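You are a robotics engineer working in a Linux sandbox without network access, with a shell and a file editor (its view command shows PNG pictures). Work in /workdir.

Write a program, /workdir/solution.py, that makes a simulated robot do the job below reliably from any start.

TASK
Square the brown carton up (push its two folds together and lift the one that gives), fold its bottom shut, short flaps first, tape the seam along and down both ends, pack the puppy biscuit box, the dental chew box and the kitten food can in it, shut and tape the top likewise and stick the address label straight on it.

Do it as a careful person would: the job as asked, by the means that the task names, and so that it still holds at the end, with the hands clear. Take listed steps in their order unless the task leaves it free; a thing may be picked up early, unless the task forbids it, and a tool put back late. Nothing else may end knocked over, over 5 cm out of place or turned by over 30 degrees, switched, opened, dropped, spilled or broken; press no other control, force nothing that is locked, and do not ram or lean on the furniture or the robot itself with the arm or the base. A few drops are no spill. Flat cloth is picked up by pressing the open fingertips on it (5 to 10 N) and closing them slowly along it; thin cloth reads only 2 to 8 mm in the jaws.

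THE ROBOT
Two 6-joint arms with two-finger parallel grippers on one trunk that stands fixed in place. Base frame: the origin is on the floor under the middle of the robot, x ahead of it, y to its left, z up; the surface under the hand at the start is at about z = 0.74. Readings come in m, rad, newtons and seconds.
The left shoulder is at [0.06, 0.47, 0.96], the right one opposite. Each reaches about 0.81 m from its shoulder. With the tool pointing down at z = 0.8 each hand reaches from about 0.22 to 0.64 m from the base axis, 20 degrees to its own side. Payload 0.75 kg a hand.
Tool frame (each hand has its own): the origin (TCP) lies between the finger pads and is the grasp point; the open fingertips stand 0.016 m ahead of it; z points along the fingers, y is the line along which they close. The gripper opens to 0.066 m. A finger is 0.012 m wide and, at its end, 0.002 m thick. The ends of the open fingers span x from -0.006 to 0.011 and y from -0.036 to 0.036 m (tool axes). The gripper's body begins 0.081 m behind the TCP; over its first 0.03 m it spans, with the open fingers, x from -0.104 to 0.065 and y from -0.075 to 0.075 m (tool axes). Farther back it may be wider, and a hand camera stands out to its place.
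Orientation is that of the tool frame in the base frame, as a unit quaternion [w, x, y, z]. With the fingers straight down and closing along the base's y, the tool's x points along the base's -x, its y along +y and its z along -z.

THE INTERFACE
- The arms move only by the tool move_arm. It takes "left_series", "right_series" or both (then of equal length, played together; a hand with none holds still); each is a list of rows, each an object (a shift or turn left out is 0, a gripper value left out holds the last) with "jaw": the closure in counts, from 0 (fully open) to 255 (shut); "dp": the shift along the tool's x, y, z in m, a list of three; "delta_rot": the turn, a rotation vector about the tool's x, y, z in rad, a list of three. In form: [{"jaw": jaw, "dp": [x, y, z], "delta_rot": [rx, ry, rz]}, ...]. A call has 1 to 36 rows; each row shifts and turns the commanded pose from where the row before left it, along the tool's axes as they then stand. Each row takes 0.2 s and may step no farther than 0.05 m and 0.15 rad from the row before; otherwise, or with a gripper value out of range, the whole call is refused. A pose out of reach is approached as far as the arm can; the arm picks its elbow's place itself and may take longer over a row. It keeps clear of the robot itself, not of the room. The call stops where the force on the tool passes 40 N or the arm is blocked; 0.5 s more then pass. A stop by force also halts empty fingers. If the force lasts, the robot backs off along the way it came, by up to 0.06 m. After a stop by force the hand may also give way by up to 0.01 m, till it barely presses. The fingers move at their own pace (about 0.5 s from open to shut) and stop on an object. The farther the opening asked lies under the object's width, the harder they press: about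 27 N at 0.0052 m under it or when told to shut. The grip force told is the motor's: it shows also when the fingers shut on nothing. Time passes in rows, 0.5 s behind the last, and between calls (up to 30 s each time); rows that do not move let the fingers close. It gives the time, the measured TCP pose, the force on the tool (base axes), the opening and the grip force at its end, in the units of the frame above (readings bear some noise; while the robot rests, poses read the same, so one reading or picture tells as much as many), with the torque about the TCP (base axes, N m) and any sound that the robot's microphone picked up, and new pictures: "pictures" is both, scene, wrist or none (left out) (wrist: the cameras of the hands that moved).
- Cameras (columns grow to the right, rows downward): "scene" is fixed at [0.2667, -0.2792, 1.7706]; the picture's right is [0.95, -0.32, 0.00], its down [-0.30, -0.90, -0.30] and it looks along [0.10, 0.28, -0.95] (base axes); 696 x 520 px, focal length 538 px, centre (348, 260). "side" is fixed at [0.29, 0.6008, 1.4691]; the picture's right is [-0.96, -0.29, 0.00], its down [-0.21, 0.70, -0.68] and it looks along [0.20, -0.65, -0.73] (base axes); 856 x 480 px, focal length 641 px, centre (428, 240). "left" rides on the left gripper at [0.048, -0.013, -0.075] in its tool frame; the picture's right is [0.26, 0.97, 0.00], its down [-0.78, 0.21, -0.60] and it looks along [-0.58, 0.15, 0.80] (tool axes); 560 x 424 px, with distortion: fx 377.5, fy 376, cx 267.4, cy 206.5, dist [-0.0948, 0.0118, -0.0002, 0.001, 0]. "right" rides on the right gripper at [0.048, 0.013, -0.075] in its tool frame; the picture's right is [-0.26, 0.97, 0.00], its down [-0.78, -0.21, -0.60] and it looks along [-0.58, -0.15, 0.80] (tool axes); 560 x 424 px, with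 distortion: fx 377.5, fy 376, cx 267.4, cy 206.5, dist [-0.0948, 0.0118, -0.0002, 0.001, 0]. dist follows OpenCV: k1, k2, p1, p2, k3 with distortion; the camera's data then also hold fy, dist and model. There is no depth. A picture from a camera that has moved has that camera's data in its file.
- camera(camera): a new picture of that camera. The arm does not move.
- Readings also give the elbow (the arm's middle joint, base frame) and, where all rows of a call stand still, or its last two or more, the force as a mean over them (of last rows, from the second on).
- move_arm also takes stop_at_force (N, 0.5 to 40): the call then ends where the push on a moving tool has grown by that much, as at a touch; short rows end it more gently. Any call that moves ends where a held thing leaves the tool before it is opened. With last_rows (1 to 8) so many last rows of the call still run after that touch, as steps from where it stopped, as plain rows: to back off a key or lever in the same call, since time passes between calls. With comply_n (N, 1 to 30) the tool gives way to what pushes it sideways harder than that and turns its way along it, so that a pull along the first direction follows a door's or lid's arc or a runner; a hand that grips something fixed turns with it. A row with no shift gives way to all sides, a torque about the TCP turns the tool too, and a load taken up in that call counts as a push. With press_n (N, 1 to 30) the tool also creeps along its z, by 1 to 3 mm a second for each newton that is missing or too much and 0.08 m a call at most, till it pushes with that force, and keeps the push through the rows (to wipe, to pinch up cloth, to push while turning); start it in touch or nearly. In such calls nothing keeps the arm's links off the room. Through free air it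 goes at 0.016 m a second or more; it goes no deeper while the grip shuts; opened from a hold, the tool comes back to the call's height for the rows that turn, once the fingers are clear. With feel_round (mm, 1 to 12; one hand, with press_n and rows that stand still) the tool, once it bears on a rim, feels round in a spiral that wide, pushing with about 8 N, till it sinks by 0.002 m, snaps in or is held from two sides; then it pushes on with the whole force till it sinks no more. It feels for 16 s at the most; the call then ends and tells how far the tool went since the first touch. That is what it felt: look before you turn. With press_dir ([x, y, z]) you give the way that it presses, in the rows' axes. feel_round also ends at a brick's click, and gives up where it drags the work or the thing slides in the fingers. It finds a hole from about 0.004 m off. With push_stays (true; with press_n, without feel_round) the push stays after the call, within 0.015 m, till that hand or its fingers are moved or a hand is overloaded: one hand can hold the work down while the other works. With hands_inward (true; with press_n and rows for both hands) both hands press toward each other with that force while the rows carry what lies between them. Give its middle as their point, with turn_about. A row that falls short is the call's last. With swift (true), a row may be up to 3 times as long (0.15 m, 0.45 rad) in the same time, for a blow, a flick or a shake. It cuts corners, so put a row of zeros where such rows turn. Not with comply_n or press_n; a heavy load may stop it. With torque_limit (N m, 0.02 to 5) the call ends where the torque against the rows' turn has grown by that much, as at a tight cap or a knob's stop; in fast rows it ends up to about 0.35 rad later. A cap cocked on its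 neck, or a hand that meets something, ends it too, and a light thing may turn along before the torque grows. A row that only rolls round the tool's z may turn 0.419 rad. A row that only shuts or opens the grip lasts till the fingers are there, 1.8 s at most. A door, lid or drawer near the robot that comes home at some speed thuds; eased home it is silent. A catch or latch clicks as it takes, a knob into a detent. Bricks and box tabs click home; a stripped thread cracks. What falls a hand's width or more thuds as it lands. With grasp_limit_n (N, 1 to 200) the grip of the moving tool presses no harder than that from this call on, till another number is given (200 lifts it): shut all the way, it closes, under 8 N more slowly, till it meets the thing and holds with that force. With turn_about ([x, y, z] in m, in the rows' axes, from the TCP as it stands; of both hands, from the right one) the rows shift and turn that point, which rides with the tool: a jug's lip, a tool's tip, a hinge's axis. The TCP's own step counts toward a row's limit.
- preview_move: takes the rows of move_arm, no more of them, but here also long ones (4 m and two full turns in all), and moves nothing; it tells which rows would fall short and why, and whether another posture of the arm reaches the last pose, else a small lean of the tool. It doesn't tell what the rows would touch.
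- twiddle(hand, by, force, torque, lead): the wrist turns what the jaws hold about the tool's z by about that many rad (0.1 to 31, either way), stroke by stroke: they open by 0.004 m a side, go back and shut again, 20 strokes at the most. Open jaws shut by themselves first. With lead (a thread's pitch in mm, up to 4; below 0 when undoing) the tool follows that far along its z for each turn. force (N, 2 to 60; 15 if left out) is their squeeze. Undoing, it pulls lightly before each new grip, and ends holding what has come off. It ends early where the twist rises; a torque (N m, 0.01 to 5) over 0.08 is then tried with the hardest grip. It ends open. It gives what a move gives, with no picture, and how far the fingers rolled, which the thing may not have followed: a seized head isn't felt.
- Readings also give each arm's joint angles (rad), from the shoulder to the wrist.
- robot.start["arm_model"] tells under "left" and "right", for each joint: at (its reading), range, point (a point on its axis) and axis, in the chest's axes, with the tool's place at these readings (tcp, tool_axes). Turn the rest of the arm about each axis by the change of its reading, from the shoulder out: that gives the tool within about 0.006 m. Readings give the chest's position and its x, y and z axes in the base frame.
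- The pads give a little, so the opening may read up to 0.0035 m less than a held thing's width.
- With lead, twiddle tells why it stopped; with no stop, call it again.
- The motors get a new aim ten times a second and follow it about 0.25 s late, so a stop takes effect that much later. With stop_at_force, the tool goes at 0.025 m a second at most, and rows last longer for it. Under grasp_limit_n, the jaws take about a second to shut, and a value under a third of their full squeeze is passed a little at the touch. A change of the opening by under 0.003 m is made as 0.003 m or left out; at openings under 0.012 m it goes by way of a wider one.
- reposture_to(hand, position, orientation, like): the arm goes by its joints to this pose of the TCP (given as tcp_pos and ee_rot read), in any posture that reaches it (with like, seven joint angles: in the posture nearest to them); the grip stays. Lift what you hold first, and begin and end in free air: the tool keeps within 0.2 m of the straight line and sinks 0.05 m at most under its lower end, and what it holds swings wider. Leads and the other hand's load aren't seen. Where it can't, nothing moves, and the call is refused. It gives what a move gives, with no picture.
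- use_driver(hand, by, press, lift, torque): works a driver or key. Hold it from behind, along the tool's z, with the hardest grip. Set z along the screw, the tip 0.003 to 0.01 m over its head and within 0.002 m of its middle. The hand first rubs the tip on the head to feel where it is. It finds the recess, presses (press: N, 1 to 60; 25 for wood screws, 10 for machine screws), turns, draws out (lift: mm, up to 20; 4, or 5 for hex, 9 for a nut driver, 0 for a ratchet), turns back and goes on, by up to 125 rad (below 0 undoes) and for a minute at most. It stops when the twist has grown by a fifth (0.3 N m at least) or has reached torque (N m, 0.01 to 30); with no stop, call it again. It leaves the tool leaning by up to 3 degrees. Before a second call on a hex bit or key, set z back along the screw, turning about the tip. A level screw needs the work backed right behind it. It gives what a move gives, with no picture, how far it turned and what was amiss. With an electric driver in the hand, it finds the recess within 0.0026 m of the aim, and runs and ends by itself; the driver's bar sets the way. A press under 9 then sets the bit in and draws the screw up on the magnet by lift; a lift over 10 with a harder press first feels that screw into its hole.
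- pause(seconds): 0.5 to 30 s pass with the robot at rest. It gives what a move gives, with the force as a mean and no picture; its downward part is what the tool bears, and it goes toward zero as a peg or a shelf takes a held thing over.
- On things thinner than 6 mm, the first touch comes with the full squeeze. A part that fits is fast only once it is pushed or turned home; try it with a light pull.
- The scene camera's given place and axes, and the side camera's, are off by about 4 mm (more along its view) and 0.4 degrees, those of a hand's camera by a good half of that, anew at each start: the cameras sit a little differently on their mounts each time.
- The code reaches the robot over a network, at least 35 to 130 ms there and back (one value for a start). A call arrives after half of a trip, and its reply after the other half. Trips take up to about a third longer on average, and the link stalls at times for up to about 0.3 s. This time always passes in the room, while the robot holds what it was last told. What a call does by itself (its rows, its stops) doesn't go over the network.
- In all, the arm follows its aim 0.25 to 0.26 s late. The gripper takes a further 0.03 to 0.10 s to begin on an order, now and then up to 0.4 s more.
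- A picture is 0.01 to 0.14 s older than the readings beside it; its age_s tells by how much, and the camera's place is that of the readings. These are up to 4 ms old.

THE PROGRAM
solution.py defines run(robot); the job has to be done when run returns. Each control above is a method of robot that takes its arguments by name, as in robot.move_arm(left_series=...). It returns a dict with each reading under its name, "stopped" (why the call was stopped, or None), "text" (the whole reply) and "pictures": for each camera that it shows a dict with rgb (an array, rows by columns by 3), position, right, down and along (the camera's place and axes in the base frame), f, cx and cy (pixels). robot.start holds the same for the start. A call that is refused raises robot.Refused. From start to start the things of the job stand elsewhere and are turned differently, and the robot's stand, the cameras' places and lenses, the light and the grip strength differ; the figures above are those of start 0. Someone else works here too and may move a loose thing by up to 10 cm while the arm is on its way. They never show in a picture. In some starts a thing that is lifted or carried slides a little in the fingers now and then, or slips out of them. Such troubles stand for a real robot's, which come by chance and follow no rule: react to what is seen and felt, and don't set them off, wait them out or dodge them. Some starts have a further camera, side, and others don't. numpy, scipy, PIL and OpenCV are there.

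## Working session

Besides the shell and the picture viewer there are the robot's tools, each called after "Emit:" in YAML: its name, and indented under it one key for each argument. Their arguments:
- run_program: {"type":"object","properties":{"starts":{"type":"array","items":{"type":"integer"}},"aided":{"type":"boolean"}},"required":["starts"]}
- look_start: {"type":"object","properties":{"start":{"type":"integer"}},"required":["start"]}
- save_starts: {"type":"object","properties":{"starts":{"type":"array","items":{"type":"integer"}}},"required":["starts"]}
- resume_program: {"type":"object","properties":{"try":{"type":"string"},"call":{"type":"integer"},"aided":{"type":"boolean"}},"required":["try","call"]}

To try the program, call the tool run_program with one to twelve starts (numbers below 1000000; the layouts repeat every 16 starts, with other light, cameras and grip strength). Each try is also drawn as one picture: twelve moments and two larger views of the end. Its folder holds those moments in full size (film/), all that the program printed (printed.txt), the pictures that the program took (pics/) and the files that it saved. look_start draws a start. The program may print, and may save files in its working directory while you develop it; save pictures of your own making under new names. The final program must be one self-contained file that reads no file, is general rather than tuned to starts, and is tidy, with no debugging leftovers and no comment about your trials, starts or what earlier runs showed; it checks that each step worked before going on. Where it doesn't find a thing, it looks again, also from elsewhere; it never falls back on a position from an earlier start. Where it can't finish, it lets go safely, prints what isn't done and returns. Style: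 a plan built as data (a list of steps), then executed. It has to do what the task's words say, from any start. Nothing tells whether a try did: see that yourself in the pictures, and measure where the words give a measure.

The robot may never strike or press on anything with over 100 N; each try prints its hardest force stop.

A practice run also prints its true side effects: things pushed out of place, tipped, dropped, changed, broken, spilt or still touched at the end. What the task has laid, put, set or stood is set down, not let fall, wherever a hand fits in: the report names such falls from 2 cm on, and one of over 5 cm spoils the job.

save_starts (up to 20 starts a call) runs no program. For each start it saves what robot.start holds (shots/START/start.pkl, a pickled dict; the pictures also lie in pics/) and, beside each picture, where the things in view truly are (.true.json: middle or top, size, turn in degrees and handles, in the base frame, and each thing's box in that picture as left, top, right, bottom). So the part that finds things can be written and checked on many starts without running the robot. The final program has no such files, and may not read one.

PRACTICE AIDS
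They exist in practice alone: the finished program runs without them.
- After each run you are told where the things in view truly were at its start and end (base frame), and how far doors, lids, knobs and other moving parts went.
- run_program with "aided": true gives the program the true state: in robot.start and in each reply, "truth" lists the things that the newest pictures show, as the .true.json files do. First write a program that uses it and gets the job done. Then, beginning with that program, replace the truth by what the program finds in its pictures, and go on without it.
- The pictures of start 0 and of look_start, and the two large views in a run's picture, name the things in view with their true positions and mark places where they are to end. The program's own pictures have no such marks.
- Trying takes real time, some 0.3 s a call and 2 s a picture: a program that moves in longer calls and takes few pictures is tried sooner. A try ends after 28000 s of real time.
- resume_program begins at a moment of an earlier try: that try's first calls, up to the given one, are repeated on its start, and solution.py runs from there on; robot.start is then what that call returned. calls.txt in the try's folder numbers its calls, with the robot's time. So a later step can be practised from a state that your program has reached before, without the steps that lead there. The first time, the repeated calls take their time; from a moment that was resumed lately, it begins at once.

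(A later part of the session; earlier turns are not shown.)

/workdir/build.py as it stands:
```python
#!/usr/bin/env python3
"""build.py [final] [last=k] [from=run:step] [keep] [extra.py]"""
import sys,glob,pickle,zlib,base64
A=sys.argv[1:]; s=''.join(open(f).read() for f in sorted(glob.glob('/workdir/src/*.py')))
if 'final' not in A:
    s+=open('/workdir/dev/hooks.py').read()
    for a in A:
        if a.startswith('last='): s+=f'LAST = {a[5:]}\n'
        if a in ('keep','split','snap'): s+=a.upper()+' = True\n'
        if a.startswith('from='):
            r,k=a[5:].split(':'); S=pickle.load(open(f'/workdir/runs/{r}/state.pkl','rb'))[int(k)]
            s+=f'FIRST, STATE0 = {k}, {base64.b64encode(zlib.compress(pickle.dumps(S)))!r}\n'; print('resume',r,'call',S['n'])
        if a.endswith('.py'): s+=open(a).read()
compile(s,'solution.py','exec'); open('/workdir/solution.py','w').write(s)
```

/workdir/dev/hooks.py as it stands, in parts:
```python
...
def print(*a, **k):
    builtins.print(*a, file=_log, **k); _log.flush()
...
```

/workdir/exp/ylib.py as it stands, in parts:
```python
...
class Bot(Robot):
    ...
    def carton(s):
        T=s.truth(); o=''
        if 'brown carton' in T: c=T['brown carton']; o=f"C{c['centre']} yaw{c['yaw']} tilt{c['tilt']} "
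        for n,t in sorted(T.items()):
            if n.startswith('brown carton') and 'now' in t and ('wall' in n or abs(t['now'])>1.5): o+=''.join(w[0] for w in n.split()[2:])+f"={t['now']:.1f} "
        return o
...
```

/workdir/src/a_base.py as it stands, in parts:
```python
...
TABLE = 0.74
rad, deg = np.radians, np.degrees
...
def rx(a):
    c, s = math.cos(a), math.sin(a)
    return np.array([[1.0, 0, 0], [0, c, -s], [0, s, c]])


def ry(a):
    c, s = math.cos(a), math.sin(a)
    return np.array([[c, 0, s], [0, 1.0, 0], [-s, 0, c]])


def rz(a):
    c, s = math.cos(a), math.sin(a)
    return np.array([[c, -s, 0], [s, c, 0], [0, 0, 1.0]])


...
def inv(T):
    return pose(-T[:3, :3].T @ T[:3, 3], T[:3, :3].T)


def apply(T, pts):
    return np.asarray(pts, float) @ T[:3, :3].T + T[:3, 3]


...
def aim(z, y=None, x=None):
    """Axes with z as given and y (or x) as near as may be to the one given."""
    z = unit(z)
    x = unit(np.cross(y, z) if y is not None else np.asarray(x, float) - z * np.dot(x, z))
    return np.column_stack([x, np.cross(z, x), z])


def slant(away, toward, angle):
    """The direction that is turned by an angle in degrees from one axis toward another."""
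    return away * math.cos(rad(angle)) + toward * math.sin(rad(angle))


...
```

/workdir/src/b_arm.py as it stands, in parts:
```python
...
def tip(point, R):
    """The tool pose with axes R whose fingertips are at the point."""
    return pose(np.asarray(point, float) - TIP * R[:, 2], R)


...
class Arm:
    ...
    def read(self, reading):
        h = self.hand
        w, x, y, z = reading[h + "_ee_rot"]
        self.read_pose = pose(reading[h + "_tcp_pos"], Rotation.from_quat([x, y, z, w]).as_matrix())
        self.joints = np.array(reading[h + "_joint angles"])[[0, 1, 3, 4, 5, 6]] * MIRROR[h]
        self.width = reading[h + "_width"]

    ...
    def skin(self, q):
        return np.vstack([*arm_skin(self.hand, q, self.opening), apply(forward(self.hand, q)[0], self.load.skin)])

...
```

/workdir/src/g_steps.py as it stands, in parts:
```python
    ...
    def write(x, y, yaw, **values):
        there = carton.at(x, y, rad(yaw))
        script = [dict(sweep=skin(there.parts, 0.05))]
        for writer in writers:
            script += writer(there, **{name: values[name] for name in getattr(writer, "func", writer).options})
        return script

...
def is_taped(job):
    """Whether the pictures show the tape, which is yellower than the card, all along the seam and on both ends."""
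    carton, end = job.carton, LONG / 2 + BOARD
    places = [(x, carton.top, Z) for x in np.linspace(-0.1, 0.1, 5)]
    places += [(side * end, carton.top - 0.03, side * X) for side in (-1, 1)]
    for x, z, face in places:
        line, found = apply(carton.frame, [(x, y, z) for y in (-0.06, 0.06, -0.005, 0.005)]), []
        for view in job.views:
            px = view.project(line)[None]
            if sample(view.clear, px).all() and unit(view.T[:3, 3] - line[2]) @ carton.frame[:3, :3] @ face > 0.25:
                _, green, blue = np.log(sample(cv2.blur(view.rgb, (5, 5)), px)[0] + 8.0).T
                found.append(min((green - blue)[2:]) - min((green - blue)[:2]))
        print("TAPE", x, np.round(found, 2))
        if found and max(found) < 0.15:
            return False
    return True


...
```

```bash
cd /workdir; cat src/f_scripts.py
```

```text
# ---------------------------------------------------------------- the scripts

LEFT, RIGHT, NO_PUSH = ("left",), ("right",), np.zeros(3)
GUN_HANGS, HANDLE_WIDTH = (49, 0.05, 0.016), 0.022
LABEL_BITE, LABEL_LANE = 0.011, 0.045


def holds(hand, width, name):
    """A check that the jaws have something of that width between them."""
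    def check(robot):
        if not width - 0.007 < robot.arm[hand].width < width + 0.004:
            raise Failure(f"the {hand} hand has no proper hold of the {name}")
    return check


def arrived(hands, within, what):
    """A check that hands got to their goals."""
    def check(robot):
        if any(np.linalg.norm(robot.arm[hand].miss) > within for hand in hands):
            raise Failure(f"something is in the way of {what}")
    return check


@options(along=(0, 0.02, -0.02, 0.035, -0.035), left_tilt=(0, 15, 30), right_tilt=(0, 15, -15), left_roll=(1, -1),
         right_roll=(1, -1), slide=(0, 0.03, 0.05, 0.07, 0.09, 0.12, 0.14))
def squaring(carton, bite, along, left_tilt, right_tilt, left_roll, right_roll, slide):
    """Push the lying carton's folds together and lift the right one, while the left fingertips bar the other.

    A flat carton is taken by its fold's edge, at the height bite, and left half open. An open one is taken between
    the fingers and bent far past square, as it springs back; if it is nearly square, it needs no bar.
    """
    F, now = carton.frame, 180 - math.degrees(carton.state[3])
    ahead, fork, flat, barred = F[:3, 0], 0.04, now < 6, now < 80
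    now = 2 if flat else now

    def slid(angle):
        return -barred * np.interp(angle, (max(now, 30), max(now + 8, 72)), (0, slide))

    def left(angle, out=0.0, up=0.0):
        z = rx(-rad(left_tilt)) @ slant(-Z, -X, np.interp(angle, (45, 90), (25, 44)))
        return F @ tip([LONG / 2 + 0.001 + slid(angle) + out, along, (0.003 if slid(angle) else 0.001) + up],
                       aim(z, x=left_roll * np.cross(Z, z)))

    def right(angle, out=0.0, up=0.0):
        lean = np.interp(angle, (20, 60), (22, 45)) if flat else 22
        point = vec(slid(angle) - LONG / 2 - out, along, 2 * BOARD + up) + WIDE * slant(-X, Z, angle)
        if flat:
            point[2] -= 0.014 - bite
        else:
            point += fork * math.sin(rad(lean)) * vec(math.tan(rad(min(90 - angle, lean))), 0, -1) - BOARD * X
        R = rx(-rad(right_tilt)) @ aim(slant(-Z, X, lean), y=right_roll * X)
        return F @ tip(point + right_roll * fork / 2 * R[:, 1], R)

    def both(angle, out=0.0, up=0.0, **more):
        return dict(dict(left=left(angle, out, up)) if barred else {}, right=right(angle, out, up), **more)

    def squeezing(angle, **more):
        across = np.interp(angle, (2, 8, 20, 40, 70), (12, 16, 10, 5, 3)) * ahead
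        down = np.interp(angle, (30, 45, 80, 92), (0, 1.5, 2, 5))
        return both(angle, push=dict(left=-barred * (across + (0 if slid(angle) else 2) * Z), right=across - down * Z),
                    speed=0.005 if angle < 35 else 0.008, **more)

    def lifted(robot):
        if not -0.008 < (robot.right.miss - robot.left.miss) @ ahead < 0.02:
            raise Failure("the carton's fold did not come up")

    loose = dict.fromkeys(HANDS, NO_PUSH)
    script = [both(now, 0.012, 0.08, travel=True, jaws=dict(left=OPEN, right=OPEN)),
              both(now, 0.009, 0.06, jaws=dict(left=SHUT, right=fork), dwell=2),
              both(now, 0.009, 0.02, speed=0.012, feel=HANDS)]
    if barred:
        touching = dict(left=left(now, 0.009), push=dict(left=-3 * Z), speed=0.005)
        if flat:
            touching.update(right=right(now, 0.011, 0.001 - bite), push=dict.fromkeys(HANDS, -3 * Z))
        script += [dict(touching, feel=HANDS), dict(dwell=1, feel=HANDS),
                   both(now, 0.009, push=dict(left=-Z, right=NO_PUSH), speed=0.004)]
    script += [both(now, 0.001, speed=0.004), squeezing(now, dwell=1)]
    if flat:
        letting_down = [both(2, push=dict(left=-5 * ahead, right=5 * ahead), speed=0.008),
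                        both(2, 0.012, 0.002, push=loose, speed=0.005)]
        return script + [
            *map(squeezing, (8, 14, 20)), squeezing(30, check=lifted, otherwise=letting_down),
            *map(squeezing, (40, 50, 60, 72)), squeezing(85, dwell=8),
            dict(right=[shifted(right(angle), (slid(85) - slid(angle)) * ahead) for angle in (72, 60, 48, 36)],
                 push=loose, speed=0.005),
            dict(left=0.01 * ahead + 0.06 * Z, right=0.05 * Z - 0.03 * ahead, speed=0.012)]
    return script + [
        *[squeezing(angle) for angle in (14, 20, 30, 40, 50, 60, 72, 82, 92) if angle > now],
        dict(right=right(97), push=dict(left=NO_PUSH, right=1.5 * ahead - 7 * Z), speed=0.008),
        dict(left=[left(92) @ pose(-0.04 * Z), left(92, up=0.1) @ pose(-0.14 * Z)]) if barred else {},
        dict(right=[right(angle) for angle in (105, 115, 124, 135)], push=dict(right=ahead - 6 * Z), speed=0.008,
             dwell=12),
        dict(right=[right(angle) for angle in (122, 110, 98, 88)], push=dict(right=NO_PUSH), speed=0.006),
        dict(right=right(84, 0.01, 0.06), speed=0.015)]


def tumbling(carton, start, half, angle, end, squeeze, roll, tilts, left_roll):
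    """Squeeze the carton between the hands and turn it about the line between them.

    The open right hand drives, the shut left one is a pivot. start is the frame midway between them, with y to the
    left; end is the frame of the carton's middle when it is set down, with y to the left.
    """
    middle = apply(inv(start), carton.body(carton.state)[:3, 3])
    end = end @ pose(-ry(angle) @ middle - 0.002 * Z)
    own, high = apply(inv(start), skin(carton.parts, 0.05)), TABLE + 0.187

    def hands(done, z=None, out=0.0):
        M = between(start, end, done)
        M[2, 3] = M[2, 3] if z is None else z
        turned = rad(roll) + angle * done
        tilt = rad(np.interp(done, (0, 1), tilts[1:])) * math.cos(turned) ** 2
        return dict(left=M @ tip((half + out) * Y, aim(slant(-Y, -Z, tilts[0]), x=-Z) @ rz(rad(left_roll))),
                    right=M @ tip(-(half + out) * Y, rx(-tilt) @ ry(turned) @ aim(Y, x=-Z)))

    def carrying(done, z=None):
        M = between(start, end, done)
        across = squeeze * M[:3, 1]
        sweep = apply(shifted(M, 0 if z is None else (z - M[2, 3]) * Z) @ pose(R=ry(angle * done)), own)
        return dict(hands(done, z), push=dict(left=-across, right=across), sweep=sweep, speed=0.012, turn=0.12)

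    return [dict(hands(0, start[2, 3] + 0.08, 0.04), travel=True, jaws=dict(left=SHUT, right=0.06)),
            dict(hands(0, out=0.015), feel=HANDS),
            dict(hands(0), speed=0.005),
            dict(push=carrying(0)["push"], dwell=1, feel=HANDS),
            *[carrying(done, high) for done in np.linspace(0, 1, round(abs(angle) / 0.26) + 1)],
            dict(carrying(1), speed=0.01, dwell=1),
            dict(hands(1, out=0.02), push=dict(left=NO_PUSH, right=NO_PUSH), speed=0.008, may_stop=True),
            dict(hands(1, end[2, 3] + 0.1, 0.04))]


@options(x=(0.40, 0.42, 0.38, 0.44, 0.36), y=(-0.16, -0.14, -0.18, -0.12, -0.2, -0.1, -0.23), yaw=(0, -10, 10),
         roll=(90, -90, 60, -60), above=(0.015, 0.025, 0.035, 0.045), left_tilt=(10, 20, 30), right_tilt=(0, 8, 15),
         left_roll=(0, 40, -40))
def standing_up(carton, x, y, yaw, roll, above, left_tilt, right_tilt, left_roll):
    """Stand the lying tube on its top flaps. The right fingers, one over the other, keep it from folding."""
    start = pose(carton.body(carton.state)[:3, 3] + above * Z, rz(carton.state[2] - math.pi / 2))
    end = shifted(spot(x, y, rad(yaw)), (FLAP + LONG_HINGE) * Z)
    return tumbling(carton, start, LONG / 2 + BOARD, math.pi / 2, end, 7, roll, (left_tilt, 0, right_tilt), left_roll)


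@options(x=(0.40, 0.42, 0.38, 0.44, 0.36), y=(-0.25, -0.22, -0.19, -0.16, -0.13), yaw=(0, -10, 10, -20, 20),
         way=((1, 14), (-1, -14), (1, -166), (-1, 166)), left_tilt=(10, 20, 30), first_tilt=(8, 15, 22),
         last_tilt=(15, 22, 8), left_roll=(0, 40, -40))
def turning_over(carton, x, y, yaw, way, left_tilt, first_tilt, last_tilt, left_roll):
    """Turn the carton end over end on to its taped bottom."""
    start = shifted(carton.frame, (carton.middle - 0.032) * Z)
    end = shifted(spot(x, y, rad(yaw)), (LONG_HINGE + BOARD / 2) * Z)
    return tumbling(carton, start, WIDE / 2 + BOARD, way[0] * math.pi, end, 10, way[1],
                    (left_tilt, first_tilt, last_tilt), left_roll)


@options(flap=(3, 1), roll=(1, -1), along=(0, -0.04, 0.04), lean=(0, -20, 20), bow=(0, -0.03, -0.06, 0.03))
def shifting(carton, goal, flap, roll, along, lean, bow):
    """Pinch an upright long flap and slide the carton to a goal frame."""
    K, side = carton.frame, 2 - flap
    point = vec(along, side * (WIDE + BOARD) / 2, carton.middle + LONG_HINGE)
    grip = pose(point + (FLAP - 0.022) * slant(Z, -side * Y, deg(carton.state[4 + flap])),
                aim(slant(-Z, X, lean), y=roll * Y))
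    own = apply(inv(K), skin(carton.parts, 0.05))
    frames = [shifted(between(K, goal, done), bow * math.sin(math.pi * done) * Y) for done in np.linspace(0, 1, 7)[1:]]
    return [dict(right=shifted(K @ grip, 0.06 * Z), travel=True, jaws=dict(right=0.045)),
            dict(right=K @ grip, speed=0.012, check=arrived(RIGHT, 0.012, "pinching the flap")),
            dict(jaws=dict(right=SHUT), dwell=3),
            *[dict(right=T @ grip, sweep=apply(T, own), speed=0.012, turn=0.07) for T in frames],
            dict(dwell=1),
            dict(jaws=dict(right=0.045), dwell=3, may_stop=True),
            dict(right=shifted(goal @ grip, 0.06 * Z))]


@options(left_short_roll=(1, -1), right_short_roll=(1, -1), short_lean=(0, 8, -8))
def folding_short_flaps(carton, left_short_roll, right_short_roll, short_lean):
    """Bend both short flaps in at once, far enough for them to stay nearly flat."""
    K, rolls = carton.frame, dict(left=left_short_roll, right=right_short_roll)
    peak = 136 if carton.stance == "on flaps" else 126

    def both(angle, force=0.0, out=0.0):
        leg = dict(push={}, speed=0.007)
        for hand, flap in (("left", 2), ("right", 0)):
            inward, at = SIDE[hand] * X, max(angle, deg(carton.state[4 + flap]))
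            hinge, face = (carton.middle + SHORT_HINGE) * Z - inward * (LONG + BOARD) / 2, slant(-inward, Z, at)
            lean = np.interp(at, (0, 90, 125, 136), (50, 36, 29, 23)) + short_lean
            leg[hand] = K @ tip(hinge + 0.066 * slant(Z, inward, at) + (BOARD + out) * face,
                                aim(slant(-Z, inward, lean), x=rolls[hand] * inward))
            leg["push"][hand] = -force * K[:3, :3] @ face
        return leg

    return [dict(both(-20, out=0.04), travel=True, jaws=dict(left=SHUT, right=SHUT)),
            dict(both(-20, out=0.012), speed=0.012, feel=HANDS),
            *[both(angle, np.interp(angle, (0, 8, 30), (0, 2.5, 6))) for angle in (0, 8, 16, 30, 45, 60, 75, 90, 105, 118)],
            dict(both(peak, 6), dwell=25),
            both(110, 2.5), both(90), both(70),
            dict(both(60, out=0.04), speed=0.02)]


@options(left_swivel=(0, -15, 15, -30, 30), right_swivel=(0, 15, -15, 30, -30), press_roll=(1, -1),
         press_lean=(0, -8, 8, -15), press_swivel=(0, 15, -15), press_lane=(-0.04, -0.03, -0.02, -0.05))
def folding_long_flaps(carton, left_swivel, right_swivel, press_roll, press_lean, press_swivel, press_lane):
    """Bend the long flaps down in turn, by their edges, so that the carton does not slide. The short flaps, which
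    would jam the first one, are pressed flat one after the other meanwhile."""
    K, swivels = carton.frame, dict(left=left_swivel, right=right_swivel)

    def edge(hand, angle, force=0.0, up=0.0, **more):
        """The flank of the fingers lies on the flap's edge."""
        inward, at = -SIDE[hand] * Y, max(angle, deg(carton.state[6 - SIDE[hand]]))
        pitch = np.interp(at, (38, 55, 86), (4, 20, 44))
        R = rz(rad(swivels[hand])) @ aim(slant(inward, -Z, pitch), x=-Z)
        point = (carton.middle + LONG_HINGE + up) * Z - inward * (WIDE + BOARD) / 2
        point += FLAP * slant(Z, inward, at) + BOARD / 2 * math.sin(rad(at)) * Z
        return {hand: K @ pose(point - R @ vec(0.012, 0, TIP - 0.016), R), "speed": 0.006,
                "push": {hand: force * K[:3, :3] @ slant(-Z, inward, max(18 - pitch, 0))}, **more}

    def landing(hand):
        return [edge(hand, -20, up=0.012, speed=0.012, feel=(hand,)), edge(hand, -20, 5, feel=(hand,)), edge(hand, 12, 8)]

    def finishing(hand):
        return [*[edge(hand, angle, 5.5) for angle in (46, 55, 65, 76)],
                edge(hand, 86, 5.5, dwell=22, check=arrived((hand,), 0.016, "a long flap")),
                edge(hand, 72, 2), edge(hand, 58), edge(hand, 46),
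                {hand: K[:3, :3] @ vec(0, 0.05 * SIDE[hand], 0.06), "speed": 0.015}]

    def press(end, z, force=0.0, **more):
        R = rz(rad(press_swivel)) @ aim(slant(-Z, Y, press_lean), x=press_roll * Y)
        return dict(right=K @ tip([end * 0.055, press_lane, carton.middle + SHORT_HINGE + z], R),
                    push=dict(right=-force * Z), shun=flaps, **more)

    flaps = [carton.flap(3), carton.flap(1), carton.flap(1, 35)]
    over = 0.018 + FLAP * math.cos(min(carton.state[4], carton.state[6], math.pi / 2))
    return [dict(edge("left", -20, up=0.04), right=press(1, 0.12)["right"], travel=True, jaws=dict(left=SHUT, right=SHUT)),
            *landing("left"),
            press(1, over, feel=RIGHT), press(1, -0.003, 3, speed=0.005), edge("left", 22, 9),
            press(1, over, speed=0.01), press(-1, over), press(-1, -0.003, 3, speed=0.005),
            edge("left", 30, 9), edge("left", 38, 7.5),
            press(-1, 0.12), *finishing("left"),
            edge("right", -20, up=0.04, travel=True), *landing("right"),
            edge("right", 24, 8), edge("right", 36, 7), *finishing("right")]


@options(hold_roll=(1, -1), hold_pitch=(45, 55, 38), hold_swivel=(0, -15, 15))
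def holding_shut(carton, hold_roll, hold_pitch, hold_swivel):
    """Press both long flaps shut with the open left hand, at the near end of the seam."""
    def left(z, force=0.0, **more):
        R = rz(rad(hold_swivel)) @ aim(slant(X, -Z, hold_pitch), x=hold_roll * Z)
        return dict(dict(left=carton.frame @ tip([-0.09, 0, carton.top + 0.002 + z], R), push=dict(left=-force * Z),
                         speed=0.005), **more)

    return [left(0.1, travel=True, jaws=dict(left=OPEN)), left(0.07, speed=0.012, feel=LEFT),
            left(0.045), left(0.033, 4), left(0.018, 8), left(0, 10),
            left(0, 18, dwell=1, bear=LEFT, check=arrived(LEFT, 0.015, "holding the flaps shut"))]


def gun_grip(lean=40, along=0.056, height=0.02, swivel=0):
    """The tool's pose in the gun's frame."""
    return pose([along, 0, height], rz(rad(swivel)) @ aim(slant(-Z, X, lean), x=X))


@options(swivel=(0, 5, -5, 10, -10, 15, -15))
def taking_the_gun(gun, swivel):
    T = gun.frame @ gun_grip(swivel=swivel)
    held = holds("right", HANDLE_WIDTH, gun.name)
    return [dict(right=shifted(T, 0.09 * Z), travel=True, jaws=dict(right=OPEN)),
            dict(right=shifted(T, 0.04 * Z), jaws=dict(right=0.046), speed=0.015, feel=RIGHT),
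            dict(right=T, speed=0.01, check=arrived(RIGHT, 0.012, "the gun's handle")),
            dict(jaws=dict(right=SHUT), dwell=5, check=held),
            dict(right=shifted(T, 0.01 * Z), load=dict(right=Load(gun, gun_grip(), 0.45)), speed=0.005),
            dict(right=shifted(T, 0.04 * Z), load=dict(right=Load(gun, gun_grip())), speed=0.005, dwell=3),
            dict(right=shifted(T, 0.1 * Z), load=dict(right=Load(gun, gun_grip(*GUN_HANGS))), speed=0.012, check=held)]


@options(swivel=(0, 5, -5, 10, -10, 15, -15))
def laying_the_gun_down(gun, swivel):
    T = gun.frame @ gun_grip(swivel=swivel)
    return [dict(right=shifted(T, 0.1 * Z), travel=True),
            dict(right=shifted(T, 0.05 * Z), speed=0.012),
            dict(right=shifted(T, 0.012 * Z), load=dict(right=Load(gun, gun_grip(), 0.45)), speed=0.005),
            dict(right=T, load=dict(right=Load()), speed=0.005, dwell=1),
            dict(jaws=dict(right=0.046), dwell=3, may_stop=True),
            dict(right=shifted(T, 0.08 * Z))]


@options(last_lead=(72, 62, 55, 48), aside_swivel=(-55, -35, -75), aside_roll=(-1, 1), rise=(0.03, 0.06, 0.09))
def taping(carton, gun, grip, last_lead, aside_swivel, aside_roll, rise):
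    """Roll the gun up the far wall, along the seam and down the near wall, and draw it off till the tape parts.
    The left hand, which holds the flaps, moves aside half way."""
    K, end, top = carton.frame, LONG / 2 + BOARD, carton.top - 0.001

    def roller(x, z, lead, normal=90, force=0.0, out=0.0, **more):
        """The roller touches the point x, z from the direction normal; the handle is ahead of it by the lead angle."""
        face, R = slant(X, Z, normal), ry(-rad(lead)) @ np.column_stack([-Z, X, -Y])
        centre = vec(x, 0, z) + (ROLLER_RADIUS + out) * face
        return dict(dict(right=K @ pose(centre - R @ ROLLER, R) @ grip, push=dict(right=-force * K[:3, :3] @ face),
                         speed=0.005, turn=0.05), **more)

    def aside(up, out=0.0):
        return K @ tip([-0.03 - out, 0.066 + out, top + 0.006 + up], aim(rz(rad(aside_swivel)) @ X - Z, x=aside_roll * Z))

    def sticks(robot):
        if "rip" not in robot.heard:
            raise Failure("the tape did not stick to the carton")

    low = top - TAPE_TAIL
    return [roller(end, top + 0.02, 0, 0, out=0.04, travel=True, load=dict(right=Load(gun, grip, touch=ROLLER))),
            roller(end, low, -6, 0, out=0.012, speed=0.01, feel=RIGHT),
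            roller(end, low, -6, 0, 5, feel=RIGHT),
            roller(end, (low + top) / 2, -6, 0, 5, feel=RIGHT), roller(end, top - 0.004, -6, 0, 5, check=sticks),
            roller(end, top + 0.012, 0, 0, 2), roller(end, top, 8, 75, out=0.014), roller(end - 0.022, top, 16, out=0.008),
            roller(0.09, top, 20, 90, 7),
            *[roller(x, top, 22, 90, 7, feel=RIGHT) for x in (0.06, 0.025, -0.015)],
            dict(left=K[:3, :3] @ vec(-0.015, 0, 0.035), push=dict(left=NO_PUSH), speed=0.008),
            dict(left=aside(0.07, 0.04), travel=True, jaws=dict(left=SHUT)),
            dict(left=aside(0.025)),
            dict(left=aside(0), push=dict(left=-8 * Z), speed=0.008),
            dict(bear=LEFT), dict(push=dict(left=-18 * Z)),
            roller(-0.055, top, 24, 90, 7, feel=RIGHT), roller(-0.095, top, 30, 90, 7, feel=RIGHT),
            roller(-end - 0.006, top, 36, 90, 4),
            roller(-end, top, 48, 160, 1, out=0.012), roller(-end, top - 0.012, min(62, last_lead), 180, out=0.012),
            *[roller(-end, z, last_lead, 180, 5, feel=RIGHT) for z in np.linspace(top - 0.026, low - 0.005, 3)],
            roller(-end, low - 0.005, last_lead, 180, out=0.01),
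            roller(-end, low + rise / 2, 30, 180, out=0.05, turn=0.08),
            roller(-end, low + rise, 20, 180, out=0.105, dwell=2),
            dict(left=0.06 * Z, right=0.06 * Z, push=dict(left=NO_PUSH), speed=0.012)]


def good_grip(good, turn, pitch, along=0.0):
    """The tool's pose in the frame of a box or can that it holds across its width."""
    return pose([along, 0, good.size[2] - 0.007], rz(rad(turn)) @ aim(slant(-Z, X, pitch), y=Y))


def carrying_over(good, hand, grip, goal, over):
    """Take a box or can, carry it to a height over a goal frame and set it down there."""
    start, end, width = good.frame @ grip, goal @ grip, good.size[1]
    held = holds(hand, width, good.name)
    return [{hand: shifted(start, 0.075 * Z), "travel": True, "jaws": {hand: OPEN}},
            {hand: shifted(start, 0.035 * Z), "speed": 0.015, "feel": (hand,)},
            {hand: start, "speed": 0.01, "check": arrived((hand,), 0.012, f"the {good.name}")},
            {"jaws": {hand: SHUT}, "dwell": 6, "check": held},
            {hand: 0.08 * Z, "load": {hand: Load(good, grip)}, "speed": 0.015, "check": held},
            {hand: shifted(end, over * Z), "travel": True, "feel": (hand,), "check": held},
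            {hand: shifted(end, over / 2 * Z), "speed": 0.015, "check": arrived((hand,), 0.014, f"the {good.name}")},
            {hand: end, "speed": 0.012, "dwell": 1, "check": arrived((hand,), 0.014, f"the {good.name}")},
            {"jaws": {hand: min(OPEN, width + 0.012)}, "load": {hand: Load()}, "dwell": 3, "may_stop": True},
            {hand: (over + 0.02) * Z, "speed": 0.018}]


TURNS = (0, 180, 90, -90, 45, -45, 135, -135)


@options(turn=TURNS, pitch=(0, 15, -15, 28, -28), x=(0.34, 0.36, 0.32, 0.38, 0.3, 0.41),
         y=(-0.04, -0.06, -0.02, -0.08, 0.0), yaw=tuple(range(0, 360, 30)))
def passing_over(good, turn, pitch, x, y, yaw):
    """Set a box or can down with the left hand where the right one can take it."""
    goal = spot(x, y, rad(yaw))
    room = [drum(0, 0, 0.085, (0.11, 0.13))] + good.own
    return [*carrying_over(good, "left", good_grip(good, turn, pitch), shifted(goal, -0.001 * Z), 0.06),
            dict(sweep=apply(goal, skin(room, 0.04)))]


@options(turn=TURNS, end=(0, 180), roll=(18, 22, 14, 26), pitch=(0, 10, -10, 20, -20), along=(0, 0.015, -0.015),
         aside=(0, 0.005, -0.005))
def packing(good, carton, turn, end, roll, pitch, along, aside):
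    """Set a box or can down in its slot. The hand leans over to the middle, as it only just fits between the flaps."""
    x, y = good.slot
    lean = rx(math.copysign(rad(roll), y))
    slot = pose([x, y + aside, 2 * BOARD + 0.002 + good.size[1] / 2 * math.sin(rad(roll))], lean @ rz(rad(end - turn)))
    grip = good_grip(good, turn, pitch, along if good.period else 0)
    return carrying_over(good, "right", grip, carton.frame @ slot, 0.21)


@options(roll=(1, -1), pitch=(30, 25, 36))
def labelling(label, carton, roll, pitch):
    """Peel the label off its feeder by the end that stands over, and lay it beside the seam, far end first."""
    R, back, K = aim(slant(X, -Z, pitch), y=roll * Z), -label.frame[:3, 0], carton.frame
    grip = tip([LABEL_BITE - LABEL_LENGTH / 2, 0, FEEDER_HEIGHT], R)
    hanging = Thing(label.name, [block((-0.045, 0.04), (-0.04, 0.04), (0, FEEDER_HEIGHT))], 0, mass=0)

    def left(x, z):
        return K @ tip([x + LABEL_BITE - LABEL_LENGTH / 2, LABEL_LANE, carton.top + z], R)

    return [dict(left=shifted(label.frame @ grip, 0.05 * back + 0.06 * Z), travel=True, jaws=dict(left=OPEN)),
            dict(left=shifted(label.frame @ grip, 0.03 * back), jaws=dict(left=0.03), speed=0.015, feel=LEFT),
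            dict(left=label.frame @ grip, speed=0.008),
            dict(jaws=dict(left=SHUT), dwell=5),
            *[dict(left=away * back + up * Z, speed=0.005) for away, up in ((0.015, 0.03), (0.02, 0.03), (0.06, 0.08))],
            dict(left=left(0.007, 0.12), travel=True, load=dict(left=Load(hanging, grip)), feel=LEFT),
            dict(left=left(0.007, 0.09), load=dict(left=Load()), speed=0.01, feel=LEFT),
            dict(left=[left(0.007, 0.06), left(0.002, 0.04), left(0, 0.025), left(0, 0.014)], speed=0.005)]


@options(right_roll=(1, -1), right_lean=(15, 5, 25), left_roll=(1, -1), left_lean=(35, 25, 45))
def smoothing(carton, right_roll, right_lean, left_roll, left_lean):
    """Pin the laid label, let it go and stroke it down from the middle to each end while the other hand holds."""
    axes = dict(left=aim(slant(-Z, X, left_lean), y=left_roll * Y), right=aim(slant(-Z, -X, right_lean), y=right_roll * Y))
    K = carton.frame

    def at(hand, x, z, force=0.0, **more):
        return {hand: K @ tip([x, LABEL_LANE, carton.top + z], axes[hand]), "push": {hand: -force * Z}, "speed": 0.008,
                **more}

    def strokes(hand):
        middle, end = SIDE[hand] * 0.004, -SIDE[hand] * 0.05
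        return [leg for opening in (0.018, 0.052) for leg in (
            at(hand, middle, 0.015, jaws={hand: opening}, dwell=1), at(hand, middle, 0.001, 4), at(hand, end, 0.001, 4),
            at(hand, end, 0.015))]

    return [at("right", 0.045, 0.07, travel=True, jaws=dict(right=0.03)),
            at("right", 0.045, 0.02, feel=RIGHT), at("right", 0.045, 0.001, 12, feel=RIGHT),
            dict(jaws=dict(left=0.008), dwell=3, may_stop=True),
            dict(left=K[:3, :3] @ vec(-0.035, 0, 0.01), speed=0.004, may_stop=True),
            dict(left=K[:3, :3] @ vec(-0.04, 0, 0.06)),
            at("left", -0.01, 0.06, travel=True), at("left", 0, 0.02, feel=LEFT), *strokes("left"),
            at("left", -0.045, 0.001, 12, feel=LEFT), at("right", 0.045, 0.015), *strokes("right"),
            dict(left=0.07 * Z, right=0.07 * Z, push=dict(left=NO_PUSH), speed=0.012)]
```

```bash
cd /workdir; python3 - <<'E'
s=open('build.py').read()
s=s.replace("""        if a.endswith('.py')""","""        if a.startswith('at='): s+=f'FIRST = {a[3:]}\\n'
        if a.endswith('.py')""")
open('build.py','w').write(s)
s=open('src/g_steps.py').read()
s=s.replace('''        print("TAPE", x, np.round(found, 2))\n''','')
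open('src/g_steps.py','w').write(s)
E
./build.py from=103_start7:7 at=6 last=6 split snap; cat last.sh; tail -30 runs/103_start7/log.txt | cut -c1-200
```

```text
resume 103_start7 call 225
#!/bin/sh
ls -d /workdir/runs/* | sort | tail -1
   g[205] goal[-96,-2,12] m[-5,3,1] true[-92,4,11] off[-8,2,1] F[1,-1,3] w22 lm[-4,1,2] rip, rip
   g[207] goal[-138,-2,-26] m[1,-2,-1] true[-130,-1,-28] off[-4,0,1] F[-3,0,-3] w22 lm[-3,2,2] rip
   g[208] goal[-138,-2,-43] m[1,-1,1] true[-131,0,-45] off[1,2,2] F[-5,-1,-3] w22 lm[-3,2,2] rip
   g[209] goal[-138,-2,-60] m[2,0,-1] true[-129,1,-62] off[1,2,1] F[-5,-1,-2] w22 lm[-3,2,2] 
   g[211] goal[-240,-6,35] m[-1,3,3] true[-238,2,34] off[2,2,2] F[0,1,-6] w22 lm[0,0,4] snap
  plan laying_the_gun_down 0.0 
   .[215] r[658,-511,819] m[-2,1,-3] F[1,0,-2] w22 C[335,-212,876] y-28 t90 wall=89 bb=90 fb=90 lb=90 rb=90  
   .[216] r[486,-523,760] m[-3,-1,-5] F[-2,0,-2] w22 C[335,-212,876] y-28 t90 wall=89 bb=90 fb=90 lb=90 rb=90  
   .[217] r[486,-523,748] m[1,-1,2] F[-6,1,11] w22 C[335,-212,876] y-28 t90 wall=89 bb=90 fb=90 lb=90 rb=90  
   .[218] r[486,-523,748] m[1,-1,2] F[0,-1,0] w46 C[335,-212,876] y-28 t90 wall=89 bb=90 fb=90 lb=90 rb=90  
   .[219] r[486,-523,828] m[0,-3,0] F[0,-1,-1] w46 C[335,-212,876] y-28 t90 wall=89 bb=90 fb=90 lb=90 rb=90  
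  see[220] tape gun q0.64/1 [420,-530] 9 err[-3,8] -3.8 z0.769 t0
  see[225] brown carton q0.68/1 [375,-137] [-28,90,90,90,90,90] err[-2,-1,1] 0.2 | C[335,-212,876] y-28 t90 wall=89 bb=90 fb=90 lb=90 rb=90 
TAPE -0.1 [0.51 0.52]
TAPE -0.05 [0.53]
TAPE 0.0 [0.51]
TAPE 0.05000000000000002 [0.55 0.49]
TAPE 0.1 [0.49 0.52]
TAPE -0.124 [0.65]
TAPE 0.124 [0.33]
STEP 7 turn the carton over [225] t=433.6
  plan turning_over 0.3 yaw:10 way:(-1, 166) left_tilt:30 first_tilt:15 last_tilt:22
   .[227] l[423,-45,845] m[0,0,-2] F[-4,3,2] w0 r[326,-229,845] m[-1,0,-2] F[-1,0,3] w60 C[335,-212,876] y-28 t90 wall=89 bb=90 fb=90 lb=90 rb=90  
   .[228] l[416,-58,845] m[2,1,-5] F[8,7,-1] w0 r[333,-215,845] m[2,1,3] F[-5,-10,-1] w60 C[337,-212,878] y-25 t90 wall=89 bb=90 fb=90 lb=90 rb=90  
   .[230] l[385,-162,823] m[-15,-11,13] F[-3,3,2] w0 r[415,-338,823] m[-7,20,17] F[-10,-3,27] w59 C[560,-273,792] y-157 t90 wall=89 bb=90 fb=90 lb=90 rb=90  
   .[231] l[381,-143,823] m[-1,1,8] F[3,-5,-2] w0 r[419,-357,823] m[-2,2,-3] F[-2,1,2] w60 C[563,-281,792] y-158 t90 wall=89 bb=90 fb=90 lb=90 rb=90  
   .[232] l[378,-123,923] m[0,3,7] F[3,-5,0] w0 r[422,-377,923] m[-1,2,-1] F[0,0,-2] w60 C[563,-281,792] y-158 t90 wall=89 bb=90 fb=90 lb=90 rb=90  
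  see[237] brown carton q0.82/4 [529,-201] [23,90,-2,0,1,2] err[0,0,1] 1.3 | C[563,-281,792] y-158 t90 wall=89 bb=90 fb=90 lb=90 rb=90 
ALL DONE
END [237] t=464.4
```

Emit:
resume_program:
  try: "103_start7"
  call: 225
  aided: true

```text
start 7: the program ran to its end; ended at 478 s after 44 calls; force stops 0; side effects: none; picture: runs/104_start7/film.png
truly, at the start (base frame, m): brown carton middle [0.444, -0.113, 0.742], turned -96.0 degrees; puppy biscuit box middle [0.48, 0.149, 0.759], turned 88.0 degrees; brown carton inside top [0.4, -0.109, 0.828], turned -96.0 degrees; dental chew box middle [0.335, 0.221, 0.756], turned 1.0 degrees; kitten food can middle [0.356, 0.087, 0.759], turned 114.0 degrees; address label middle [0.595, 0.13, 0.815], turned -105.0 degrees; blue ball middle [0.389, 0.301, 0.762], turned -90.0 degrees; orange ball middle [0.327, 0.301, 0.762], turned -90.0 degrees; brown carton front bottom flap middle [0.351, -0.104, 0.742], turned to 0.0 degrees (shut 90.0, open 0.0); brown carton left bottom flap middle [0.358, -0.069, 0.749], turned to 0.0 degrees (shut 90.0, open 0.0); brown carton back bottom flap middle [0.335, -0.273, 0.752], turned to 0.0 degrees (shut 90.0, open 0.0); brown carton left wall middle [0.448, -0.078, 0.749], turned to 2.0 degrees (shut 90.0, open 0.0); yellow ball middle [0.389, 0.363, 0.762], turned -90.0 degrees; thumb nut middle [0.47, 0.27, 0.747], turned -90.0 degrees; green ball middle [0.327, 0.363, 0.762], turned -90.0 degrees; ball stand middle [0.358, 0.332, 0.744], turned -90.0 degrees
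truly, at the end (base frame, m): brown carton middle [0.505, -0.298, 0.792], turned -155.0 degrees; puppy biscuit box middle [0.48, 0.149, 0.759], turned 88.0 degrees; brown carton inside top [0.468, -0.219, 0.748], turned -155.0 degrees; dental chew box middle [0.335, 0.221, 0.756], turned 1.0 degrees; kitten food can middle [0.356, 0.087, 0.759], turned 114.0 degrees; address label middle [0.595, 0.13, 0.815], turned -105.0 degrees; brown carton back top flap middle [0.43, -0.142, 0.886], turned to 1.2 degrees (shut 90.0, open 0.0); brown carton right top flap middle [0.358, -0.272, 0.882], turned to 1.3 degrees (shut 90.0, open 0.0); brown carton back wall middle [0.429, -0.142, 0.792], turned to 90.8 degrees (shut 90.0, open 0.0); brown carton right wall middle [0.357, -0.272, 0.792], turned to 89.2 degrees (shut 90.0, open 0.0); brown carton front top flap middle [0.505, -0.297, 0.886], turned to 1.3 degrees (shut 90.0, open 0.0); brown carton left top flap middle [0.577, -0.167, 0.882], turned to -0.1 degrees (shut 90.0, open 0.0); brown carton back bottom flap middle [0.448, -0.181, 0.742], turned to 90.2 degrees (shut 90.0, open 0.0); brown carton right bottom flap middle [0.396, -0.253, 0.746], turned to 89.9 degrees (shut 90.0, open 0.0); brown carton left wall middle [0.577, -0.167, 0.792], turned to 89.2 degrees (shut 90.0, open 0.0); brown carton front bottom flap middle [0.487, -0.259, 0.742], turned to 90.2 degrees (shut 90.0, open 0.0)
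truly, parts that move: brown carton front bottom flap turns from 90 (shut) to 0 (open) degrees: 0 at the start, 0 to 90.3 on the way, 90.2 at the end; brown carton left bottom flap turns from 90 (shut) to 0 (open) degrees: 0 at the start, 0 to 90 on the way, 89.9 at the end; brown carton back bottom flap turns from 90 (shut) to 0 (open) degrees: 0 at the start, 0 to 90.3 on the way, 90.2 at the end; brown carton left wall turns from 90 (shut) to 0 (open) degrees: 2 at the start, 2 to 89.2 on the way, 89.2 at the end; brown carton back wall turns from 90 (shut) to 0 (open) degrees: 90.9 at the start, 90.8 to 91.1 on the way, 90.8 at the end; brown carton left top flap turns from 90 (shut) to 0 (open) degrees: 0 at the start, -0.1 to 0 on the way, -0.1 at the end; brown carton right bottom flap turns from 90 (shut) to 0 (open) degrees: 90 at the start, 88.1 to 90 on the way, 89.9 at the end; brown carton front top flap turns from 90 (shut) to 0 (open) degrees: 2.9 at the start, -1.4 to 9.6 on the way, 1.3 at the end
```

```bash
cd /workdir; d=$(./last.sh); cut -c1-170 $d/log.txt; ls $d/pics | head -50 | tr '\n' ' '
```

```text
STEP 6 turn the carton over [225] t=0
  plan turning_over 0.3 yaw:10 way:(-1, 166) left_tilt:30 first_tilt:15 last_tilt:22
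   .[227] l[423,-45,845] m[-1,0,-2] F[-5,4,1] w0 r[326,-229,845] m[-1,0,-2] F[-1,-1,3] w60 C[335,-212,876] y-28 t90 wall=89 bb=90 fb=90 lb=90 rb=90  
   .[229] l[416,-58,845] m[3,0,1] F[-4,6,2] w0 r[333,-215,845] m[0,-1,1] F[-2,-2,-1] w60 C[336,-212,876] y-27 t90 wall=89 bb=90 fb=90 lb=90 rb=90  
   .[231] l[416,-58,845] m[4,0,-1] F[7,10,-1] w0 r[333,-215,845] m[2,0,3] F[-6,-11,2] w60 C[338,-212,879] y-25 t91 wall=89 bb=90 fb=90 lb=90 rb=90  
   .[233] l[416,-58,927] m[0,3,2] F[4,8,-3] w0 r[333,-215,927] m[1,1,-1] F[-5,-9,-3] w60 C[339,-209,956] y-26 t95 wall=89 bb=90 fb=90 lb=90 rb=90  
   .[235] l[414,-65,927] m[2,4,0] F[10,4,-2] w0 r[340,-227,927] m[1,2,-2] F[-5,-9,1] w60 C[336,-215,954] y-21 t97 wall=89 bb=90 fb=90 lb=90 rb=90  
   .[237] l[411,-73,927] m[1,4,0] F[10,4,-3] w0 r[346,-238,927] m[-3,4,-2] F[-6,-8,2] w60 C[331,-223,951] y-17 t98 wall=89 bb=90 fb=90 lb=90 rb=90  
   .[239] l[409,-80,927] m[1,4,3] F[9,4,-3] w0 r[353,-249,927] m[-3,5,-4] F[-5,-9,1] w60 C[329,-233,945] y-14 t95 wall=89 bb=90 fb=90 lb=90 rb=90  
   .[241] l[406,-88,927] m[2,4,3] F[8,5,-1] w0 r[360,-260,927] m[-3,5,-4] F[-4,-8,2] w60 C[329,-243,938] y-13 t92 wall=89 bb=90 fb=90 lb=90 rb=90  
   .[243] l[404,-97,927] m[3,4,6] F[7,4,-1] w0 r[367,-271,927] m[-5,5,-5] F[-4,-8,0] w60 C[330,-255,929] y-14 t90 wall=89 bb=90 fb=90 lb=90 rb=90  
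   .[245] l[401,-105,927] m[4,4,6] F[7,4,-1] w0 r[374,-281,927] m[-4,5,-5] F[-3,-8,0] w60 C[335,-266,921] y59 t91 wall=89 bb=90 fb=90 lb=90 rb=90  
   .[247] l[398,-114,927] m[6,4,5] F[6,5,-1] w0 r[381,-291,927] m[-4,5,-3] F[-3,-8,-2] w60 C[343,-278,913] y162 t92 wall=89 bb=90 fb=90 lb=90 rb=90  
   .[249] l[396,-123,927] m[8,5,5] F[6,5,-3] w0 r[387,-301,927] m[-6,5,-3] F[-2,-9,-2] w60 C[352,-289,904] y166 t93 wall=89 bb=90 fb=90 lb=90 rb=90  
   .[251] l[393,-133,927] m[9,7,6] F[6,5,-2] w0 r[395,-311,927] m[-5,5,-3] F[-1,-9,-2] w60 C[364,-300,896] y171 t92 wall=89 bb=90 fb=90 lb=90 rb=90  
   .[253] l[390,-142,927] m[5,5,5] F[2,7,-1] w0 r[402,-320,927] m[-4,5,-2] F[0,-8,-1] w60 C[428,-299,826] y178 t78 wall=89 bb=90 fb=90 ft=10 lb=90 rb=90  
   .[255] l[387,-152,927] m[-13,-4,2] F[-6,14,2] w0 r[408,-329,927] m[1,3,-4] F[2,-8,1] w60 C[518,-287,828] y-160 t86 wall=89 bb=90 fb=90 ft=4 lb=90 rb=90  
   .[257] l[385,-162,927] m[-17,-6,-1] F[-7,14,0] w0 r[415,-338,927] m[2,2,-2] F[3,-9,1] w60 C[520,-292,831] y-156 t89 wall=89 bb=90 fb=90 ft=4 lb=90 rb=90  
   .[259] l[385,-162,823] m[-18,-13,22] F[-8,17,11] w0 r[415,-338,823] m[6,-2,-1] F[4,-11,2] w60 C[509,-300,792] y-153 t90 wall=89 bb=90 fb=90 lb=90 rb=90  
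   .[261] l[381,-143,823] m[0,1,6] F[2,-4,-3] w0 r[419,-357,823] m[-3,2,-4] F[-3,0,1] w60 C[505,-298,792] y-155 t90 wall=89 bb=90 fb=90 lb=90 rb=90  
   .[263] l[378,-123,923] m[-2,2,7] F[2,-4,-2] w0 r[422,-377,923] m[-1,3,-3] F[0,1,-1] w60 C[505,-298,792] y-155 t90 wall=89 bb=90 fb=90 rb=90  
  see[269] brown carton q0.81/4 [467,-220] [26,90,-2,0,1,3] err[0,0,1] 0.9 | C[505,-298,792] y-155 t90 wall=89 bb=90 fb=90 lb=90 rb=90 
ALL DONE
END [269] t=476.9
272_side.json 272_side.png 275_side.json 275_side.png 277_side.json 277_side.png 279_side.json 279_side.png 282_side.json 282_side.png 284_side.json 284_side.png 286_side.json 286_side.png 288_side.json 288_side.png 290_side.json 290_side.png 292_side.json 292_side.png 294_side.json 294_side.png 296_side.json 296_side.png 298_side.json 298_side.png 300_side.json 300_side.png 302_side.json 302_side.png 304_side.json 304_side.png 306_side.json 306_side.png 308_side.json 308_side.png 310_side.json 310_side.png 313_side.json 313_side.png 315_left.json 315_left.png 316_right.json 316_right.png 317_scene.json 317_scene.png 318_side.json 318_side.png 
```

```bash
cd /workdir; d=$(./last.sh); cat mont.py | head -20; python3 mont.py v/a.png 4 0.5 $(for n in 279 282 286 290 294 298 300 302 304 306 308 310; do echo $d/pics/${n}_side.png; done)
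```

```text
#!/usr/bin/env python3
"""mont.py out.png cols scale files... : labelled contact sheet"""
import sys,os
from PIL import Image, ImageDraw
out,cols,sc=sys.argv[1],int(sys.argv[2]),float(sys.argv[3]); fs=sys.argv[4:]
ims=[]
for f in fs:
    crop=None
    if '@' in f: f,c=f.split('@'); crop=tuple(map(int,c.split(',')))
    im=Image.open(f).convert('RGB')
    if crop: im=im.crop(crop)
    im=im.resize((int(im.width*sc),int(im.height*sc)),Image.LANCZOS)
    d=ImageDraw.Draw(im); d.rectangle((0,0,150,12),fill='black'); d.text((2,0),f.split('/')[-3][-9:]+' '+os.path.basename(f)[:-4] if f.count('/')>1 else os.path.basename(f),fill='yellow'); ims.append(im)
w=max(i.width for i in ims); h=max(i.height for i in ims); rows=(len(ims)+cols-1)//cols
W=Image.new('RGB',(w*cols,h*rows))
for k,i in enumerate(ims): W.paste(i,((k%cols)*w,(k//cols)*h))
W.save(out)
```

View /workdir/v/a.png

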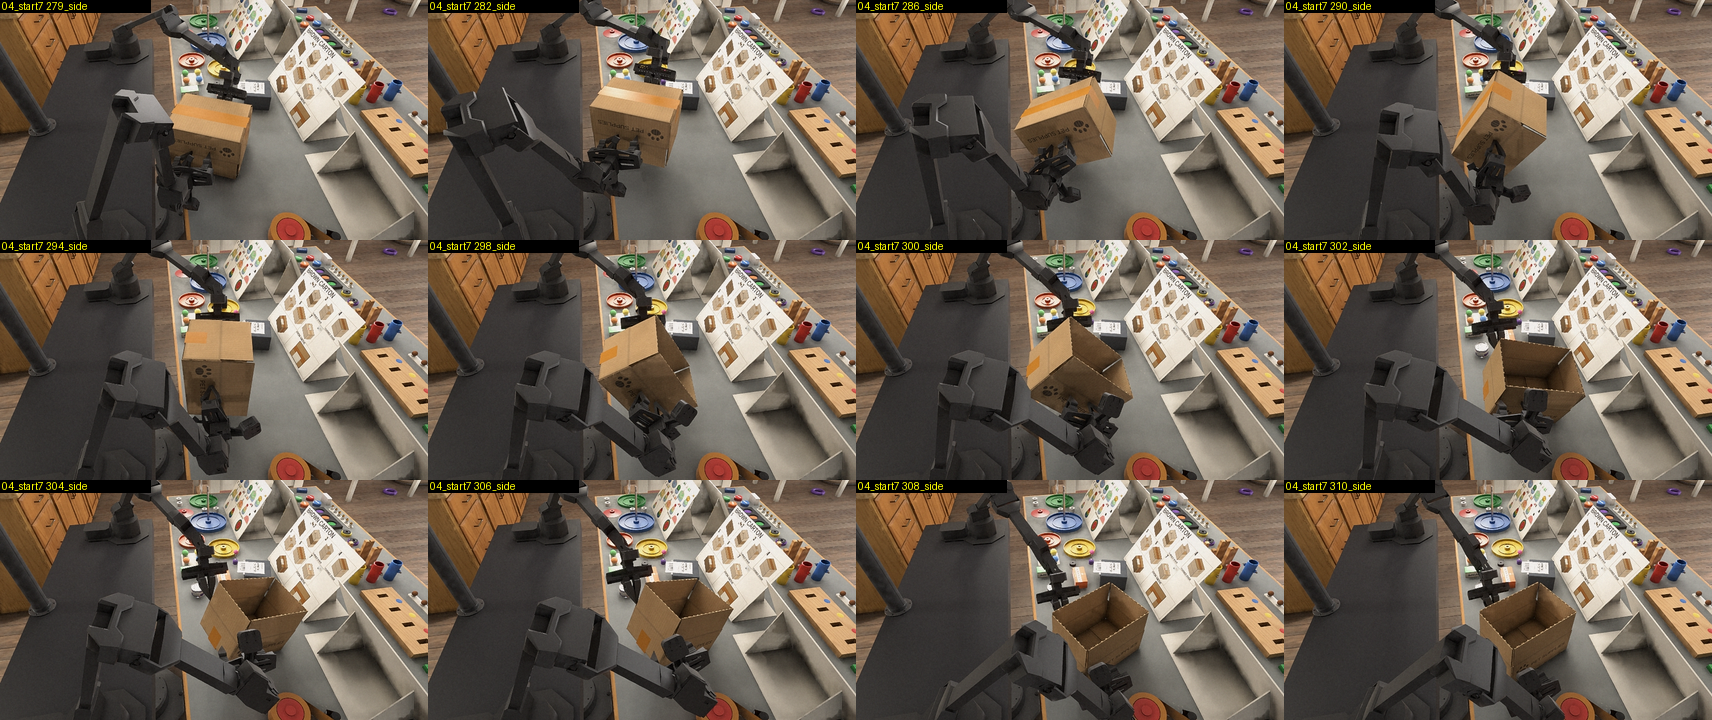

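```bash
cd /workdir; python3 - <<'E'
s=open('src/f_scripts.py').read()
s=s.replace('''    own, high = apply(inv(start), skin(carton.parts, 0.05)), TABLE + 0.187
''','''    own = apply(inv(start), skin(carton.parts, 0.05))
    high = TABLE + 0.02 + np.hypot(own[:, 0], own[:, 2]).max()
    pivot = aim(slant(-Y, -Z, tilts[0]), x=-Z) @ rz(rad(left_roll))
''')
s=s.replace('''        tilt = rad(np.interp(done, (0, 1), tilts[1:])) * math.cos(turned) ** 2
        return dict(left=M @ tip((half + out) * Y, aim(slant(-Y, -Z, tilts[0]), x=-Z) @ rz(rad(left_roll))),
                    right=M @ tip(-(half + out) * Y, rx(-tilt) @ ry(turned) @ aim(Y, x=-Z)))
''','''        tilt = rad(np.interp(done, (0, 1), tilts[1:])) * math.cos(turned)
        return dict(left=M @ tip((half + out) * Y + 0.005 * pivot[:, 0], pivot),
                    right=M @ tip(-(half + out) * Y, ry(turned) @ aim(Y, x=-Z) @ ry(tilt)))
''')
s=s.replace("(carton.middle - 0.032) * Z","(carton.middle - 0.016) * Z")
open('src/f_scripts.py','w').write(s)
E
./build.py from=103_start7:7 at=6 last=6 split snap
```

```text
resume 103_start7 call 225
```

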